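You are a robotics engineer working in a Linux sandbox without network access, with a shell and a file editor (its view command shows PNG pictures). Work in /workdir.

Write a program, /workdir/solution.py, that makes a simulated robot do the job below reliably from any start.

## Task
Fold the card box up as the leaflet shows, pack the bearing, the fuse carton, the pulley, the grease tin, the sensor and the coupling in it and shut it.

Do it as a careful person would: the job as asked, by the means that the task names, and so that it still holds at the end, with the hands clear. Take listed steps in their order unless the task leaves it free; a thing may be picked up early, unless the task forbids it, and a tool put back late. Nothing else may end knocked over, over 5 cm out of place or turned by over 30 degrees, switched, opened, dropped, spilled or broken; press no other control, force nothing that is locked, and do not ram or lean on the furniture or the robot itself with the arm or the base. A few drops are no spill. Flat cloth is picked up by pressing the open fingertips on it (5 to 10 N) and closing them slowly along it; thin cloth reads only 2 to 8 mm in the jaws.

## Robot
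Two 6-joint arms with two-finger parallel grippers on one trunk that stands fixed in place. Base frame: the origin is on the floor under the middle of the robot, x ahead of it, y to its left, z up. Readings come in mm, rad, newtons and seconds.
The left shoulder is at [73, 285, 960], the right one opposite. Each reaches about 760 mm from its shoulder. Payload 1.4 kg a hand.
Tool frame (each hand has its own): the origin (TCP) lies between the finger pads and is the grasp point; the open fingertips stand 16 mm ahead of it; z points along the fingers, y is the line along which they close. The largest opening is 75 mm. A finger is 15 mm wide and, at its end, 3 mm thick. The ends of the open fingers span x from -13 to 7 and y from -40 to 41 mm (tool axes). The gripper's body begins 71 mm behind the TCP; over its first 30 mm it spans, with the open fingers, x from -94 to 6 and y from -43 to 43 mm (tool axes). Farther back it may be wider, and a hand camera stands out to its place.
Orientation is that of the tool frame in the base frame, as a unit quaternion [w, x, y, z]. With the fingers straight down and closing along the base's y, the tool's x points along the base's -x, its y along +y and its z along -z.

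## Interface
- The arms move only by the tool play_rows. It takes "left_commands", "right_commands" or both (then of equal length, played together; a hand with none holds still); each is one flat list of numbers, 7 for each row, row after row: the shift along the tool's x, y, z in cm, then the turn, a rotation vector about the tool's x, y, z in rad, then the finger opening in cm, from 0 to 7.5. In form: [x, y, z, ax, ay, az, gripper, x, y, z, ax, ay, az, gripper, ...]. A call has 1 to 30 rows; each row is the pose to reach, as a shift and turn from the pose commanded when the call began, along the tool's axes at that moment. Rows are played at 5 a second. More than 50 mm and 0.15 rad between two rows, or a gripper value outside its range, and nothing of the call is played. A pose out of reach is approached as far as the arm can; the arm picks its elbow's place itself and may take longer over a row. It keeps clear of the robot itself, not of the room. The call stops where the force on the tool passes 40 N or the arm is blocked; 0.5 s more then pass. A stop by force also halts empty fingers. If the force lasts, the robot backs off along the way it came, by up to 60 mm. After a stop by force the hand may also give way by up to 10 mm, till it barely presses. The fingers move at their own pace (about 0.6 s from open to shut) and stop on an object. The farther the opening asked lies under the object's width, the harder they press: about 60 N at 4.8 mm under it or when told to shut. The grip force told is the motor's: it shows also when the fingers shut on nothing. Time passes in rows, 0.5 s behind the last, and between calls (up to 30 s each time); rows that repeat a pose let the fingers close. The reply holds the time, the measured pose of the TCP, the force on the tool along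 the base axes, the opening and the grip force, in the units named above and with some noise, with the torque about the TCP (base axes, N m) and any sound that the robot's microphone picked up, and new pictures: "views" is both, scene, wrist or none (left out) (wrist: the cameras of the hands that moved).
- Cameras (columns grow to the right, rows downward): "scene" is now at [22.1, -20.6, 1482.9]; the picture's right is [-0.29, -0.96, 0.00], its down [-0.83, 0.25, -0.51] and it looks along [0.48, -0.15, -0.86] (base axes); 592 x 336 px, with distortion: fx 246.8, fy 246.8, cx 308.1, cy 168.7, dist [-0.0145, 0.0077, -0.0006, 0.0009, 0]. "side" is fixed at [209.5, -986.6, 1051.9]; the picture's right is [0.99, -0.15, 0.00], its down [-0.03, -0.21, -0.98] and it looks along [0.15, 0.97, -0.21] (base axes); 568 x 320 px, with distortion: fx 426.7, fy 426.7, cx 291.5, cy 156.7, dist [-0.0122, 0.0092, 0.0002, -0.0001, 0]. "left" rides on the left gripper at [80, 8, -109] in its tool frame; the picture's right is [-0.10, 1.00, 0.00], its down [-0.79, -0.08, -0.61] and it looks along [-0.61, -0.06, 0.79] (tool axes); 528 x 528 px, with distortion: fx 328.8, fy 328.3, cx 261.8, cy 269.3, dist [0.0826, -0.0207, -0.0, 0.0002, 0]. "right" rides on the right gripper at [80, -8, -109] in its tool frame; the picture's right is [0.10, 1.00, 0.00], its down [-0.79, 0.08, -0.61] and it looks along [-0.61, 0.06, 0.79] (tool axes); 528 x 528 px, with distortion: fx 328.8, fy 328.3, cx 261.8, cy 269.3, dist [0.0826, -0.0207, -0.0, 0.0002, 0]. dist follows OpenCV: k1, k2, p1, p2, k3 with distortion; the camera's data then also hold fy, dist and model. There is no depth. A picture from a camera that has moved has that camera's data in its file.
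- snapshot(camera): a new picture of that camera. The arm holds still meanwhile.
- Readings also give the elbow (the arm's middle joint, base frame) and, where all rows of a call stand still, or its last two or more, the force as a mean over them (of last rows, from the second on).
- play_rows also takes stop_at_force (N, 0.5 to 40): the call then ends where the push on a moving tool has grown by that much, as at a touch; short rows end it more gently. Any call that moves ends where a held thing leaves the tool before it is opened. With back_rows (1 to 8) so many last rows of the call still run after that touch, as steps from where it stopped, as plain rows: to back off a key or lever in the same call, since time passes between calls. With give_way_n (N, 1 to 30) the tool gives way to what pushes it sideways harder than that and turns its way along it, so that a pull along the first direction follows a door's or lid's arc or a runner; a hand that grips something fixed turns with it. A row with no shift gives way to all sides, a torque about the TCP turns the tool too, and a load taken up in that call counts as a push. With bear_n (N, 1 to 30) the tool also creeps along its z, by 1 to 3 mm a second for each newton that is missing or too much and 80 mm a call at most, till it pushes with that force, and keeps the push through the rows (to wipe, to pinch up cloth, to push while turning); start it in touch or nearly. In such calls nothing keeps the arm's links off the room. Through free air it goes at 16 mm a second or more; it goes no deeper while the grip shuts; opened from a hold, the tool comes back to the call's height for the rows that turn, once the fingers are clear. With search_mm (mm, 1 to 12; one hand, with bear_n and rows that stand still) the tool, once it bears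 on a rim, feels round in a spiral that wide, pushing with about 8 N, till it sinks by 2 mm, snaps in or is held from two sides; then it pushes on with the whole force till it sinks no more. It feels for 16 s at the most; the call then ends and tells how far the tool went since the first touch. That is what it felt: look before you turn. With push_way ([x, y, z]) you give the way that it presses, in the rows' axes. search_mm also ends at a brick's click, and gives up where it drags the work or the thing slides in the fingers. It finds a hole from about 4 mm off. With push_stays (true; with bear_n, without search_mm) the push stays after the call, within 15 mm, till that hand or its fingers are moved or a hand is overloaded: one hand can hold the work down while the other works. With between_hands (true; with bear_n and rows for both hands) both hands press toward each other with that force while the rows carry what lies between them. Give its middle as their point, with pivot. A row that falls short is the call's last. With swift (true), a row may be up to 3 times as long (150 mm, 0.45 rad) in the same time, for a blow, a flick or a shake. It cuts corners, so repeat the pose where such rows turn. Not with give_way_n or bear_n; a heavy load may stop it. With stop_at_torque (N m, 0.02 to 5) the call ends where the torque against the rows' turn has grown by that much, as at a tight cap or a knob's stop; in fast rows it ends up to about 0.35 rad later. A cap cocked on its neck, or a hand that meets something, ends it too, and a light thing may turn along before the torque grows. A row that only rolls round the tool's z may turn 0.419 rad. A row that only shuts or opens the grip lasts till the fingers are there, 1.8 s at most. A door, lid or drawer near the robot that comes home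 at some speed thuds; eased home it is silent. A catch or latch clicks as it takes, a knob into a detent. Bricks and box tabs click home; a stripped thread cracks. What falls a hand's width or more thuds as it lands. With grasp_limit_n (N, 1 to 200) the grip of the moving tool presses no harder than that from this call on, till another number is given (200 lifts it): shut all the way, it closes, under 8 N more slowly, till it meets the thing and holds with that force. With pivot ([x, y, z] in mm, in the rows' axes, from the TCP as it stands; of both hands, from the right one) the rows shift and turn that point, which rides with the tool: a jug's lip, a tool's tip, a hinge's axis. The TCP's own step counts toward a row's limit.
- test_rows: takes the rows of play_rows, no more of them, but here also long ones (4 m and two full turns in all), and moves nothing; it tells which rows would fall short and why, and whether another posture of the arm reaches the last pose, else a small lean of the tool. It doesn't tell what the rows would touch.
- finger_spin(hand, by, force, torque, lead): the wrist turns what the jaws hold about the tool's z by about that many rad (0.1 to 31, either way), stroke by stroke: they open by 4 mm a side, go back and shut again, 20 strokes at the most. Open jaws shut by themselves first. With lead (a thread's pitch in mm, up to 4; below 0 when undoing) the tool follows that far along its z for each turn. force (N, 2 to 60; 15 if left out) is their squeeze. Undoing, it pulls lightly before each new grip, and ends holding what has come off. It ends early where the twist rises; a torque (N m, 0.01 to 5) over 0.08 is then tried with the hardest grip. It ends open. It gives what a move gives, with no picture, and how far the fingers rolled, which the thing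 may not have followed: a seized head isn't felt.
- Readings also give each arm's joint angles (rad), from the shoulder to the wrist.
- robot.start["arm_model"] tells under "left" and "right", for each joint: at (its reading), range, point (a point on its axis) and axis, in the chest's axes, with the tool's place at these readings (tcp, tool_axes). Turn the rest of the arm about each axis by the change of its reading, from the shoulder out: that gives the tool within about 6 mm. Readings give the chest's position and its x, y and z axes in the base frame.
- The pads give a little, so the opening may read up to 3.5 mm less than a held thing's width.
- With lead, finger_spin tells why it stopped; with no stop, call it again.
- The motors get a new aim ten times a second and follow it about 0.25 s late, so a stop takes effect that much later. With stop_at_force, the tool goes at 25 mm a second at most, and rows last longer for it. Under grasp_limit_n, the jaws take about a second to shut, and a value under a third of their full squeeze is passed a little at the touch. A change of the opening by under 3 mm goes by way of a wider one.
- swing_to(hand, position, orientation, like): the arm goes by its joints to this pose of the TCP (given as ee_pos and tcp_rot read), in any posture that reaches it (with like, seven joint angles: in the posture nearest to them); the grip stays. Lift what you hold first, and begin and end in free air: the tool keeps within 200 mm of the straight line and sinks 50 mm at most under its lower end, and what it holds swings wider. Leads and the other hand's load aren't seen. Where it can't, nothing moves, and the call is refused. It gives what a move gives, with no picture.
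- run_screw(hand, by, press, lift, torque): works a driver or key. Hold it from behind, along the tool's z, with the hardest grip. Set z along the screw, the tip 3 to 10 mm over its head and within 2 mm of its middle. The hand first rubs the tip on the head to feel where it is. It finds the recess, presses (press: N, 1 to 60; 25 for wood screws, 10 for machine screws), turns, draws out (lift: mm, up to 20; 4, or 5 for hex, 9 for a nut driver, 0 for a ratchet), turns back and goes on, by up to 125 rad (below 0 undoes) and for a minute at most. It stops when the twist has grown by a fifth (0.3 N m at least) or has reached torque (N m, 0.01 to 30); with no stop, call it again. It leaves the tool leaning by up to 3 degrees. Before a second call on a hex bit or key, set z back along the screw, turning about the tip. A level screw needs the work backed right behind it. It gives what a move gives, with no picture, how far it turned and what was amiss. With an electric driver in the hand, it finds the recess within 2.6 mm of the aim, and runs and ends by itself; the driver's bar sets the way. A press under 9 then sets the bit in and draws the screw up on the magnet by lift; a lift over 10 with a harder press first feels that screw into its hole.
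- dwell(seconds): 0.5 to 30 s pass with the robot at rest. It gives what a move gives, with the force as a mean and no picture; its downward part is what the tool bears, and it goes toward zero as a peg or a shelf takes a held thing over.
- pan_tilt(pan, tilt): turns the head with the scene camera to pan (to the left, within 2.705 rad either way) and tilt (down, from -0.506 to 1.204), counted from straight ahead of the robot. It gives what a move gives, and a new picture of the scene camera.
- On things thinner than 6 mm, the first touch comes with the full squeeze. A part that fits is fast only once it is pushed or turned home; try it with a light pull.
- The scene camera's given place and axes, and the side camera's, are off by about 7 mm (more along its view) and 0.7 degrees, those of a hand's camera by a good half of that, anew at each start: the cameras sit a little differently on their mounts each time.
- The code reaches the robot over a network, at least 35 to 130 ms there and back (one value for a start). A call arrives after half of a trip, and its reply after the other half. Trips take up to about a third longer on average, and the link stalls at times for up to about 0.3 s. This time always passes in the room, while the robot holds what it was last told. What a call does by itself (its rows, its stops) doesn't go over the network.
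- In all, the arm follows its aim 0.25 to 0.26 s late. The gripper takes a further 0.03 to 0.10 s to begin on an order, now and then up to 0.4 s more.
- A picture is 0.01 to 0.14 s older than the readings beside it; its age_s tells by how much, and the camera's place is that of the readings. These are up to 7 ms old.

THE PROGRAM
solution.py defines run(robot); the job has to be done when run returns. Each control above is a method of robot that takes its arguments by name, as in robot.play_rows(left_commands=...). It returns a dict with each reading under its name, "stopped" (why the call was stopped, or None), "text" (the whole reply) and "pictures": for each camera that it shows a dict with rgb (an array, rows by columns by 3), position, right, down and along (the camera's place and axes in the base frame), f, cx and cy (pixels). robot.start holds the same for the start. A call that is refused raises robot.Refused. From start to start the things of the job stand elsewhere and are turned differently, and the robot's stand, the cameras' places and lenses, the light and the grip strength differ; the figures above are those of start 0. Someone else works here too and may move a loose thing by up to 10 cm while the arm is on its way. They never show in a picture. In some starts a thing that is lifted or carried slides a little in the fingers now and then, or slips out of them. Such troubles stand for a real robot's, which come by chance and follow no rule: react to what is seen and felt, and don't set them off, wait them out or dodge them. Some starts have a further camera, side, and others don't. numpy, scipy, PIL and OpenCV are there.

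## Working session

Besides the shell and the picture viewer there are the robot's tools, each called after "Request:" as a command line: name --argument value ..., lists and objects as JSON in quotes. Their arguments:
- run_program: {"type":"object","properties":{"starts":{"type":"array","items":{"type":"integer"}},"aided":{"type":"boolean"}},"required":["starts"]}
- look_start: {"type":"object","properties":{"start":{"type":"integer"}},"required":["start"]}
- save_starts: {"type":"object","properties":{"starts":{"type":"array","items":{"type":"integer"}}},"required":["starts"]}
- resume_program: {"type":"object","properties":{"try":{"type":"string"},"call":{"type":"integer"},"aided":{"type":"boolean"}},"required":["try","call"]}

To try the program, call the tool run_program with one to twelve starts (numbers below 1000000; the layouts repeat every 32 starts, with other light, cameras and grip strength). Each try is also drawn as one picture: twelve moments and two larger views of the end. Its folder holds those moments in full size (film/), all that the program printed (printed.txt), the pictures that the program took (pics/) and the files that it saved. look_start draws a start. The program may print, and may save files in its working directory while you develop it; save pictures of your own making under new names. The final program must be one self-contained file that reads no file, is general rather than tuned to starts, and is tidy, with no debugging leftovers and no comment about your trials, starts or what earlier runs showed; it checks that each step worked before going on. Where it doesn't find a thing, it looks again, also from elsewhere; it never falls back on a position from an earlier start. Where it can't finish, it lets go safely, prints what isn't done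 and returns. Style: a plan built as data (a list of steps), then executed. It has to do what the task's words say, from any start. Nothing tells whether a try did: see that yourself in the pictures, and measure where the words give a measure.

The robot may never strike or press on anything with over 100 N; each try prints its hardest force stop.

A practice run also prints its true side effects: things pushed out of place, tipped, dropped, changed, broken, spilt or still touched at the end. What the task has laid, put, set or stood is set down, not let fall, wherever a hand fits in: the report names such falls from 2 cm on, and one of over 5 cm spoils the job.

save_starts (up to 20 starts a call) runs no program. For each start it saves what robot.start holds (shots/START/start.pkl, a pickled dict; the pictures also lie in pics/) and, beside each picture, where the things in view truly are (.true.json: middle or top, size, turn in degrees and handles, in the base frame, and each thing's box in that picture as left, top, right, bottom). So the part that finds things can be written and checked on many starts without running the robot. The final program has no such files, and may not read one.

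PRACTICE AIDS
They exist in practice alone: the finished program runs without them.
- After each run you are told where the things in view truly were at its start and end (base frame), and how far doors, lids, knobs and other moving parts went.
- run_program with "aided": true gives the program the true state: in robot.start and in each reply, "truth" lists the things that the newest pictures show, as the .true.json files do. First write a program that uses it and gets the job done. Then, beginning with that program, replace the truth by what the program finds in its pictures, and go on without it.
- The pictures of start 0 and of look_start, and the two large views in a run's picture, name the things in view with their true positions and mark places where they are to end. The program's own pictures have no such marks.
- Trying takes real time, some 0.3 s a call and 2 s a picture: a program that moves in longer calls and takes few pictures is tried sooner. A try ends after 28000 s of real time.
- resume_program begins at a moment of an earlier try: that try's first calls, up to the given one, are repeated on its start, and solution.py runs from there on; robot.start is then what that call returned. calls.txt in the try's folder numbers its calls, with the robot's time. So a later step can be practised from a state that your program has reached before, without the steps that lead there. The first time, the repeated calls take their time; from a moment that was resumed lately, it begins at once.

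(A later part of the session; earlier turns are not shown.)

```bash
cd /workdir; for r in 029 035 036 040 047 048; do echo "== $r"; sed -n '/^def run/,$p' runs/${r}_start30/solution.py | cut -c1-220; done; grep -h "MARK\|^> " runs/035_start30/printed.txt runs/036_start30/printed.txt runs/040_start30/printed.txt runs/047_start30/printed.txt runs/048_start30/printed.txt | cut -c1-250; cat dev/stations.py
```

```text
== 029
def run(robot):
    c, f = Dev.resume(robot, '/workdir/runs/027_start30/state_55.pkl')
    c.call('dwell', seconds=.5); c.oracle()
    name = 'side_r'
    for k in range(3):
        f.pry(name, 49, (0, -30, 30), (22, 44), 11, [name, 'base']); c.oracle()
        if c.world.angles()[name] > 10: break
    else: return
    f.push(name, 95, 36, (0, -30, 30), [name], wait=25); print(c.told()); c.call('dwell', seconds=10); print(c.told()); c.oracle()
    f.push(name, 143, 38, (0, -30, 30), [name]); c.oracle(); c.mark(name, f)
    for name, place in (('ear_fr', 120), ('ear_br', 120), ('ear_fl', -120), ('ear_bl', -120)):
        f.push(name, 146, 42, (place, place * 1.05), [name]); c.oracle(); c.mark(name, f)
    f.let_go(); c.park(*HANDS); c.look('scene'); c.mark('ears', f)
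== 035
def run(robot):
    c, f = Dev.resume(robot, '/workdir/runs/029_start30/state_89.pkl')
    c.oracle(); print(c.told())
    for name, wait in (('side_r', 30), ('side_r', 90), ('side_l', 60)):
        t = time.time()
        f.push(name, 140, 38, (0, -30, 30), [name], wait=wait); c.oracle(); print('WAITED', wait, time.time() - t, c.told())
    c.mark('sides', f)
    for name, place, wait in (('ear_fr', 120, 20), ('ear_br', 120, 0), ('ear_fl', -120, 20), ('ear_bl', -120, 0)):
        f.push(name, 146, 42, (place, place * 1.05), [name], wait=wait); c.oracle(); c.mark(name, f)
    f.let_go(); c.park(*HANDS); c.look('scene'); c.mark('ears', f)
== 036
def run(robot):
    c, f = Dev.resume(robot, '/workdir/runs/035_start30/state_117.pkl'); c.mute = ()
    f.drag(glide(c, (385, 90, -90))); c.oracle(); c.mark('dragged', f)
    for name, side, place in (('ear_fr', 'side_r', 121), ('ear_br', 'side_r', 121), ('ear_fl', 'side_l', -121), ('ear_bl', 'side_l', -121)):
        f.twist(name, 148, 36, place, {side: 88}); c.oracle(); c.mark(name, f)
    f.drag(glide(c, (430, 90, -90))); c.oracle(); c.mark('dragged', f)
    f.pry('front', 101.2, (0, -15, 15), 9, 40, ['front', 'top', 'inner']); c.oracle(); c.mark('pried', f)
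    f.curl(); c.oracle(); c.mark('curled', f)
    f.roll(); c.oracle(); print(c.heard); c.look(f.hand); c.mark('rolled', f)
== 040
def run(robot):
    c, f = Dev.resume(robot, '/workdir/runs/036_start30/state_181.pkl'); c.mute = ('ear_br', 'ear_bl')
    f.roll(); c.oracle(); print(c.heard); c.look(f.hand); c.mark('rolled', f)
    f.let_go(); c.park(*HANDS); c.look('scene'); c.mark('front', f)
== 047
def run(robot):
    c, f = Dev.resume(robot, '/workdir/runs/040_start30/state_204.pkl'); c.mute = ('ear_fr', 'ear_fl', 'side_l', 'side_r', 'front', 'top', 'inner', 'ear_br', 'ear_bl')
    f.carry(glide(c, (420, 140, -120), 3)); c.oracle()
    f.raise_back(); f.let_go(); c.park(*HANDS); c.look('scene'); c.oracle(); c.mark('back', f)
    f.carry(glide(c, (470, 140, 60), 12)); c.park(*HANDS); c.look('scene'); c.oracle(); c.mark('dragged', f); print([t['name'] for t in c.truth])
    for name in 'wing_r', 'wing_l':
        f.wring(name); c.oracle(); c.mark(name, f)
    f.let_go(); c.park(*HANDS); c.look('scene'); c.mark('wings', f)
== 048
def run(robot):
    c, f = Dev.resume(robot, '/workdir/runs/047_start30/state_236.pkl'); c.mute = ('ear_fr', 'ear_fl', 'side_l', 'side_r', 'front', 'top', 'inner')
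    f.let_go(); c.park(*HANDS); c.look('scene'); c.oracle(); c.mark('wing_r', f)
    if not c.truth: c.world.assume(wing_r=93)
    f.carry(glide(c, (490, 160, 135), 6)); c.park(*HANDS); c.look('scene'); c.oracle(); c.mark('dragged', f)
    f.wring('wing_l'); f.let_go(); c.park(*HANDS); c.look('scene'); c.oracle(); c.mark('wings', f)
    f.carry(glide(c, (455, 150, 28), 8)); c.park(*HANDS); c.look('scene'); c.oracle(); c.mark('dragged', f)
    f.bend_tuck(); c.oracle(); c.mark('bent', f)
    f.let_go(); c.park(*HANDS); c.look('scene'); c.oracle(); c.mark('bent', f)
    f.hem_tuck(); f.let_go(); c.park(*HANDS); c.look('scene'); c.oracle(); c.mark('hemmed', f)
> fold the side_r: right cost 0.19 p [113   0  33] z [-57   0 -82] x [   0 -100    0] hold [-18   0   5] [ 21  35 -91] [ 27 -92 -29] 3.0s
> fold the side_r: right cost 0.19 p [108   0  36] z [-57   0 -82] x [   0 -100    0] hold [-18   0   5] [ 21  35 -91] [ 27 -92 -29] 3.2s
> fold the side_l: left cost 0.19 p [-110    0   35] z [ 57   0 -82] x [   0 -100    0] hold [0 0 4] [-16  14 -98] [  5 -99 -15] 2.5s
MARK 117 sides t 476.4 {ear_fl: -11, ear_fr: -5, side_l: 83, side_r: 85} box [422, 59, 741] -92 0
> fold the ear_fr: right cost 0.34 p [ 139 -102   26] z [ -8  23 -97] x [94 33  0] hold [-36  44   4] [ 31   5 -95] [-51 -83 -21] 21.8s
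MARK 128 ear_fr t 540.6 {ear_fl: -11, ear_fr: 8, side_l: 83, side_r: 85} box [443, 68, 741] -89 0
> fold the ear_br: right cost 1.80 p [112 111  34] z [-20  42 -88] x [-42 -85 -31] hold [-36  44   4] [ 31   5 -95] [-51 -83 -21] 8.2s
MARK 133 ear_br t 560.1 {ear_fl: -11, side_l: 82, side_r: 85} box [430, 82, 741] -97 0
> fold the ear_fl: left cost 0.34 p [-144  -97   23] z [  9  22 -97] x [-93  38   0] hold [54 22  4] [-17  12 -98] [ 15 -98 -15] 12.8s
MARK 142 ear_fl t 613.5 {ear_fl: 89, ear_fr: 8, side_l: 73, side_r: 85} box [430, 82, 741] -97 0
> fold the ear_bl: left cost 0.80 p [-125  107   21] z [ 10  22 -97] x [ 39 -91 -17] hold [54 22  4] [-17  12 -98] [ 15 -98 -15] 3.7s
MARK 146 ear_bl t 628.2 {ear_fl: 89, ear_fr: 8, side_l: 73, side_r: 85} box [430, 82, 741] -97 0
MARK 150 ears t 636.8 {ear_fl: 89, side_l: 73} box [430, 82, 741] -97 0
> slide the box: left cost 0.00 p [-10  -8   3] z [   0    0 -100] x [-78  63   0] 0.1s
MARK 122 dragged t 491.0 {ear_bl: -11, ear_fl: -11, ear_fr: -5, side_l: 82, side_r: 84} box [407, 82, 741] -91 0
> None: right cost 0.16 p [  86 -108   31] z [-12 -19 -97] x [ 39  89 -22] hold [-54  44   4] [ 31   5 -95] [-50 -84 -21] 2.5s
MARK 128 ear_fr t 520.5 {ear_bl: -11, ear_fr: 87, side_l: 82, side_r: 83} box [406, 81, 741] -91 0
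> None: right cost 0.16 p [ 86 108  31] z [-12  19 -97] x [ 39 -89 -22] hold [-54   0   5] [ 21  35 -91] [ 27 -92 -29] 1.7s
MARK 136 ear_br t 553.8 {ear_bl: -11, ear_br: 83, ear_fl: -11, side_l: 82, side_r: 80} box [409, 77, 741] -89 0
> None: left cost 0.00 p [ -76 -105   32] z [   3    0 -100] x [-67  74  -2] hold [36 22  5] [-57  -8 -82] [ 68 -61 -41] 2.5s
MARK 143 ear_fl t 584.2 {ear_br: 83, ear_fl: 85, ear_fr: 87, side_l: 83, side_r: 80} box [410, 77, 741] -90 0
> None: left cost 0.16 p [-86 108  31] z [ 12  19 -97] x [-39 -89 -22] hold [ 36 -22   5] [-42  37 -83] [ -3 -92 -40] 2.1s
MARK 151 ear_bl t 617.0 {ear_bl: 83, ear_br: 83, ear_fr: 87, side_l: 83, side_r: 80} box [409, 78, 741] -89 0
> slide the box: left cost 0.00 p [-6  7  3] z [   0    0 -100] x [-77  64   0] 0.1s
MARK 156 dragged t 629.9 {ear_bl: 83, ear_br: 83, ear_fl: 85, ear_fr: 86, side_l: 83, side_r: 80} box [428, 92, 741] -89 0
> lift the front: left cost 0.54 p [ -15 -162    4] z [ 17  14 -98] x [-98   2 -17] hold [36  0  5] [-43 -20 -88] [ 72 -66 -21] 7.8s
MARK 167 pried t 668.5 {ear_br: 83, ear_fl: 85, ear_fr: 86, front: 12, side_r: 80, top: 6} box [428, 91, 741] -89 0
> raise the front wall: left cost 0.86 p [ -15 -151   22] z [ 62  11 -78] x [-79   9 -61] hold [36  0  5] [-43 -20 -88] [ 72 -66 -21] 5.5s
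MARK 181 curled t 703.2 {ear_br: 83, ear_fl: 85, ear_fr: 87, front: 42, side_r: 80, top: 54} box [428, 91, 741] -89 0
> roll the front wall: left cost 0.32 p [ -12 -138   57] z [ 34  38 -86] x [-94  14 -31] hold [36  0  5] [-43 -20 -88] [ 72 -66 -21] 3.7s
> roll the front wall: left cost 0.56 p [ -12 -138   57] z [ 50  35 -79] x [-87  20 -46] hold [36 22  5] [-57  -7 -82] [ 67 -62 -41] 5.3s
MARK 200 rolled t 739.4 {ear_fl: 90, ear_fr: 90, front: 90, inner: 96, side_r: 90, top: 83} box [431, 89, 741] -90 0
MARK 204 front t 748.6 {ear_fl: 90, front: 90, inner: 96, side_l: 91, top: 83} box [431, 89, 741] -90 0
> slide the box: left cost 0.00 p [-32 -74  32] z [   0    1 -100] x [-99  16   0] 0.1s
> raise the back wall: right cost 0.00 p [101 192  59] z [-84 -14 -53] x [ 22 -97  -9] hold [  0 -73  31] [   0    1 -100] [100   0   0] -5 0.2s
MARK 221 back t 798.4 {} box [421, 155, 741] -116 0
> slide the box: left cost 0.25 p [ 17 -67  32] z [ 25   7 -97] x [-93 -24 -26] 0.1s
MARK 228 dragged t 818.9 {back: 40, wing_r: 15} box [475, 154, 741] 62 0
> fold the wing_r: left cost 0.47 p [106 183 121] z [-28 -45 -85] x [-52  81 -26] hold [-18   0   5] [ 40  -9 -91] [-89  20 -41] -16 0.8s
MARK 236 wing_r t 849.9 {back: 37} box [475, 153, 741] 61 0
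MARK 240 wing_r t 858.2 {back: 36, ear_bl: 85, ear_br: 85, wing_r: 92} box [474, 151, 741] 60 0
> slide the box: left cost 0.45 p [94 19 33] z [  6 -25 -97] x [-21  94 -26] 0.0s
MARK 246 dragged t 873.3 {ear_br: 85, wing_r: 92} box [500, 176, 741] 137 0
> fold the wing_l: right cost 0.20 p [-106  190  115] z [ 20 -60 -78] x [ 55  72 -41] hold [0 0 3] [   0    0 -100] [89 46  0] -16 1.2s
MARK 258 wings t 911.7 {ear_br: 85, tuck: -6, wing_r: 92} box [500, 176, 741] 137 0
> slide the box: left cost 0.45 p [ 91 -16  33] z [ -7 -25 -97] x [ 22  94 -26] 0.0s
MARK 264 dragged t 928.2 {back: 36, ear_bl: 85, ear_br: 85, tuck: -6, wing_l: 95, wing_r: 92} box [459, 162, 741] 30 0
> bend the tuck: left cost 0.25 p [  0 240 128] z [ 26 -40 -88] x [-97 -11 -24] hold [-36   0   5] [ 52  20 -83] [-80  45 -40] -14 0.4s
MARK 271 bent t 954.1 {back: 38, ear_bl: 85, tuck: 67} box [459, 162, 741] 30 0
MARK 275 bent t 962.5 {back: 38, ear_bl: 85, ear_br: 85, tuck: 67, wing_l: 95, wing_r: 92} box [459, 163, 741] 30 0
> flatten the tuck: left cost 0.00 p [  0 233 129] z [  0 -79 -61] x [-100    0    0] hold [-18   0   5] [ 38  15 -91] [-85 -33 -41] -14 0.6s
MARK 292 hemmed t 1004.2 {back: 36, ear_bl: 84, ear_br: 84, tuck: 104, wing_l: 95, wing_r: 92} box [459, 163, 741] 30 0
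"""Which box poses suit which strokes."""
import sys, pickle, runpy, time, numpy as np
G = runpy.run_path('/workdir/solution.py'); globals().update({k: v for k, v in G.items() if not k.startswith('__')})
st = pickle.load(open('/workdir/shots/30/start.pkl', 'rb'))
class R: start = st
class Found(Exception): pass
class Probe(Folder):
    quick = True
    def begin(self, cost, ways, touching, weight, what=None, held=None):
        if weight and not callable(weight): weight = partial(self.presses, weight)
        if self.quick:
            o = sorted((o for h in HANDS for o in self.workable(h, cost, ways, touching)), key=lambda o: o[0])
            if o: raise Found(f'{o[0][1][0].upper()}{o[0][0]:.1f}/{len(o)}')
        else:
            ch = self.choose(cost, ways, touching, weight, what, held)
            if ch: raise Found(f'{ch[0][0].upper()}{cost[ch[1]]:.1f}')
        if what: raise Trouble
def probe(pose, angles, op, quick=True):
    c = Cell(R); c.world.x[[30, 31, 35]] = pose[0], pose[1], np.radians(pose[2])
    for k, v in angles.items(): c.world.x[ANGLE.start + FOLDS.index(k)] = np.radians(v)
    f = Probe(c); f.quick = quick
    try: op(f)
    except Found as e: return str(e)
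    except Trouble: return '-'
def table(name, angles, op, xs, ys, yaws, quick=True):
    print(name, 'columns: yaw', yaws)
    for x in xs:
        for y in ys: print(f'  {x} {y}:', ' '.join(f'{probe((x, y, a), angles, op, quick):>8}' for a in yaws), flush=True)
BODY = dict(side_r=90, side_l=90, ear_fr=90, ear_fl=90, ear_br=83, ear_bl=83, front=90, top=83, inner=96)
UP = dict(BODY, back=53, lid=6)
```

```bash
cd /workdir; for r in 026 027 031 032 033 034; do echo "== $r"; sed -n '/^def run/,$p' runs/${r}_start30/solution.py | cut -c1-200 | grep -i "pry\|push"; grep -h "pry\|MARK" runs/${r}_start30/printed.txt | cut -c1-190 | head -12; done
```

```text
== 026
            ok = f.pry(name, 49, (0, -30, 30), 38, 14, [name, 'base']); c.oracle(); print(ok, c.told())
        f.push(name, 85, 42, (0, -30, 30), [name]); c.oracle(); print(c.told())
        f.push(name, 108, 42, (0, -30, 30), [name]); c.oracle(); c.look('left' if s == 'l' else 'right'); c.mark(name, f)
        f.push(name, 102, 42, (place,), [name]); c.oracle(); print(c.told())
 30 pry left at [-126.9    0.3    2.1] err [0.7 0.3 0.1] felt [ 0.  -0.  -4.2] w 42.0 {} box [422, 59, 741] -92 0
 31 pry left at [-113.6   -0.5    3. ] err [ 6.  -0.5  1. ] felt [12.9 -0.1 -4.4] w 43.2 {} box [422, 59, 741] -92 0
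 32 pry left at [-113.2   -0.1   13.3] err [ 5.  -0.1 -0.5] felt [13.  -0.2  0.9] w 43.2 {side_l: 12} box [422, 59, 741] -92 0
 33 pry left at [-64.5  -3.9  38.6] err [44.7 -3.9  6.4] felt [0.6 0.6 2.5] w 42.0 {side_l: 3} box [422, 59, 741] -92 0
 36 pry left at [-127.5    0.6    2.1] err [0.1 0.6 0.1] felt [ 0.1 -0.1 -3.8] w 42.0 {side_l: 3} box [422, 59, 741] -92 0
 37 pry left at [-113.4    0.     3.2] err [6.2 0.  1.2] felt [12.9 -0.1 -4.4] w 43.2 {side_l: 3} box [422, 59, 741] -92 0
 38 pry left at [-111.4    0.3   16.4] err [6.8 0.3 2.6] felt [12.8 -0.1 -0.3] w 43.2 {side_l: 18} box [422, 59, 741] -92 0
 39 pry left at [-101.5    0.3   36.5] err [7.7 0.3 4.3] felt [ 8.   0.1 -1.2] w 42.7 {side_l: 47} box [422, 59, 741] -92 0
MARK 47 side_l t 116.5 {side_l: 53} box [422, 59, 741] -92 0
 53 pry right at [128.6  -2.7  -0.3] err [ 1.  -2.7 -2.3] felt [ 0.2 -0.  -2.7] w 41.8 {side_l: 53} box [422, 59, 741] -92 0
 54 pry right at [116.1  -2.    0.4] err [-3.5 -2.  -1.7] felt [-13.    0.1  -2.5] w 43.2 {side_l: 53} box [422, 59, 741] -92 0
    ok = f.pry(name, 49, (0, -30, 30), 38, 14, [name, 'base']); c.oracle(); print(ok, c.told())
== 027
    f.push('side_l', 167, 42, (0, -30, 30), ['side_l']); c.oracle(); c.mark('side_l', f)
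        f.pry(name, 49, (0, -30, 30), (22, 44), 11, [name, 'base']); c.oracle()
    f.push(name, 167, 42, (0, -30, 30), [name]); c.oracle(); c.look('right'); c.mark(name, f)
        f.push(name, 163, 44, (place, place * 1.05), [name]); c.oracle(); c.mark(name, f)
MARK 55 side_l t 130.5 {side_l: 82, ear_bl: -11, ear_fl: -11} box [422, 59, 741] -92 0
 61 pry right at [128.7  -1.9  -0.5] err [ 1.  -1.9 -2.7] felt [ 0.2 -0.1 -2.7] w 41.8 {side_l: 82, ear_fl: -11, ear_bl: -11} box [422, 59, 741] -92 0
 62 pry right at [58.5  4.3 32.9] err [-57.5   4.3  12.4] felt [-0.9  0.4  4.8] w 41.8 {side_l: 82, ear_fl: -11, ear_bl: -11} box [422, 59, 741] -92 0
 64 pry right at [126.8  -3.1  -0.2] err [-0.8 -3.1 -2.4] felt [ 0.4  0.1 -3.1] w 41.8 {side_l: 82, ear_fl: -11, ear_bl: -11} box [422, 59, 741] -92 0
 65 pry right at [56.5  6.6 50.2] err [-49.3   6.6  14. ] felt [ 0.6 -0.1  3.4] w 41.8 {side_l: 82, side_r: 3, ear_fl: -11, ear_bl: -11} box [422, 59, 741] -92 0
 68 pry right at [128.5  -1.9  -0.4] err [ 0.9 -1.9 -2.6] felt [ 0.2 -0.  -2.8] w 41.8 {side_r: 3, side_l: 81, ear_fl: -11, ear_bl: -11} box [422, 59, 741] -92 0
 69 pry right at [114.7   0.1  18.3] err [-1.3  0.1 -2.3] felt [-10.4  -0.1   2.5] w 42.7 {side_r: 21, side_l: 81, ear_fl: -11, ear_bl: -11} box [422, 59, 741] -92 0
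 71 pry right at [129.2  -1.5  -0.4] err [ 1.6 -1.5 -2.6] felt [ 0.1 -0.2 -2.7] w 41.8 {side_r: 6, side_l: 81, ear_fl: -11, ear_bl: -11} box [422, 59, 741] -92 0
 72 pry right at [92.4 -0.4 43.8] err [-13.5  -0.4   7.6] felt [-5.6  0.5  1.6] w 42.2 {side_r: 66, side_l: 81, ear_fl: -11, ear_bl: -11} box [422, 59, 741] -92 0
== 031
MARK 129 curled t 404.3 {ear_bl: 80, side_l: 73, ear_fr: 77, ear_fl: 78, ear_br: 78} box [422, 59, 741] -92 0
== 032
    f.pry('front', 101.2, (0, -15, 15), 9, 40, ['front', 'top', 'inner']); c.oracle(); c.mark('pried', f)
 121 pry left at [ -15.8 -153.1   19.8] err [-0.8  0.  -0.1] felt [-0.1  8.5  3.5] w 49.2 {inner: 3, top: 3, side_r: 75, ear_br: 78, front: 4, ear_fl: 78, ear_fr: 77} box [423, 59, 741] -92 
 125 pry left at [ -14.5 -120.9   74.6] err [0.5 9.4 7.4] felt [0.6 5.8 0.1] w 48.7 {inner: 13, side_r: 75, ear_br: 78, top: 15, front: 32, ear_fl: 78, ear_fr: 77} box [423, 58, 741] -93 0
MARK 126 pried t 399.2 {side_r: 75, ear_br: 78, top: 3, front: 12, ear_fr: 77, ear_fl: 78} box [423, 58, 741] -93 0
MARK 137 curled t 433.2 {side_r: 72, ear_br: 78, inner: 55, top: 4, ear_fl: 78, front: 37, ear_fr: 77} box [425, 57, 741] -94 0
== 033
MARK 153 rolled t 456.6 {ear_fl: 79, ear_fr: 78, front: 55, inner: 55, side_r: 75, top: 4} box [432, 52, 741] -96 0
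MARK 157 front t 465.8 {ear_fl: 78, inner: 55, side_l: 76} box [432, 52, 741] -96 0
== 034
MARK 140 curled t 453.2 {ear_fl: 78, ear_fr: 77, front: 46, side_r: 72, top: 46} box [424, 58, 741] -93 0
MARK 157 rolled t 477.8 {back: 11, ear_fl: 95, ear_fr: 103, front: 72, inner: 15, side_r: 81, top: 80} box [427, 54, 757] -94 11
MARK 161 front t 486.8 {ear_fl: 79, ear_fr: 76, front: 43, inner: 12, side_l: 81, side_r: 4, top: 70} box [207, 445, 898] 32 54
```

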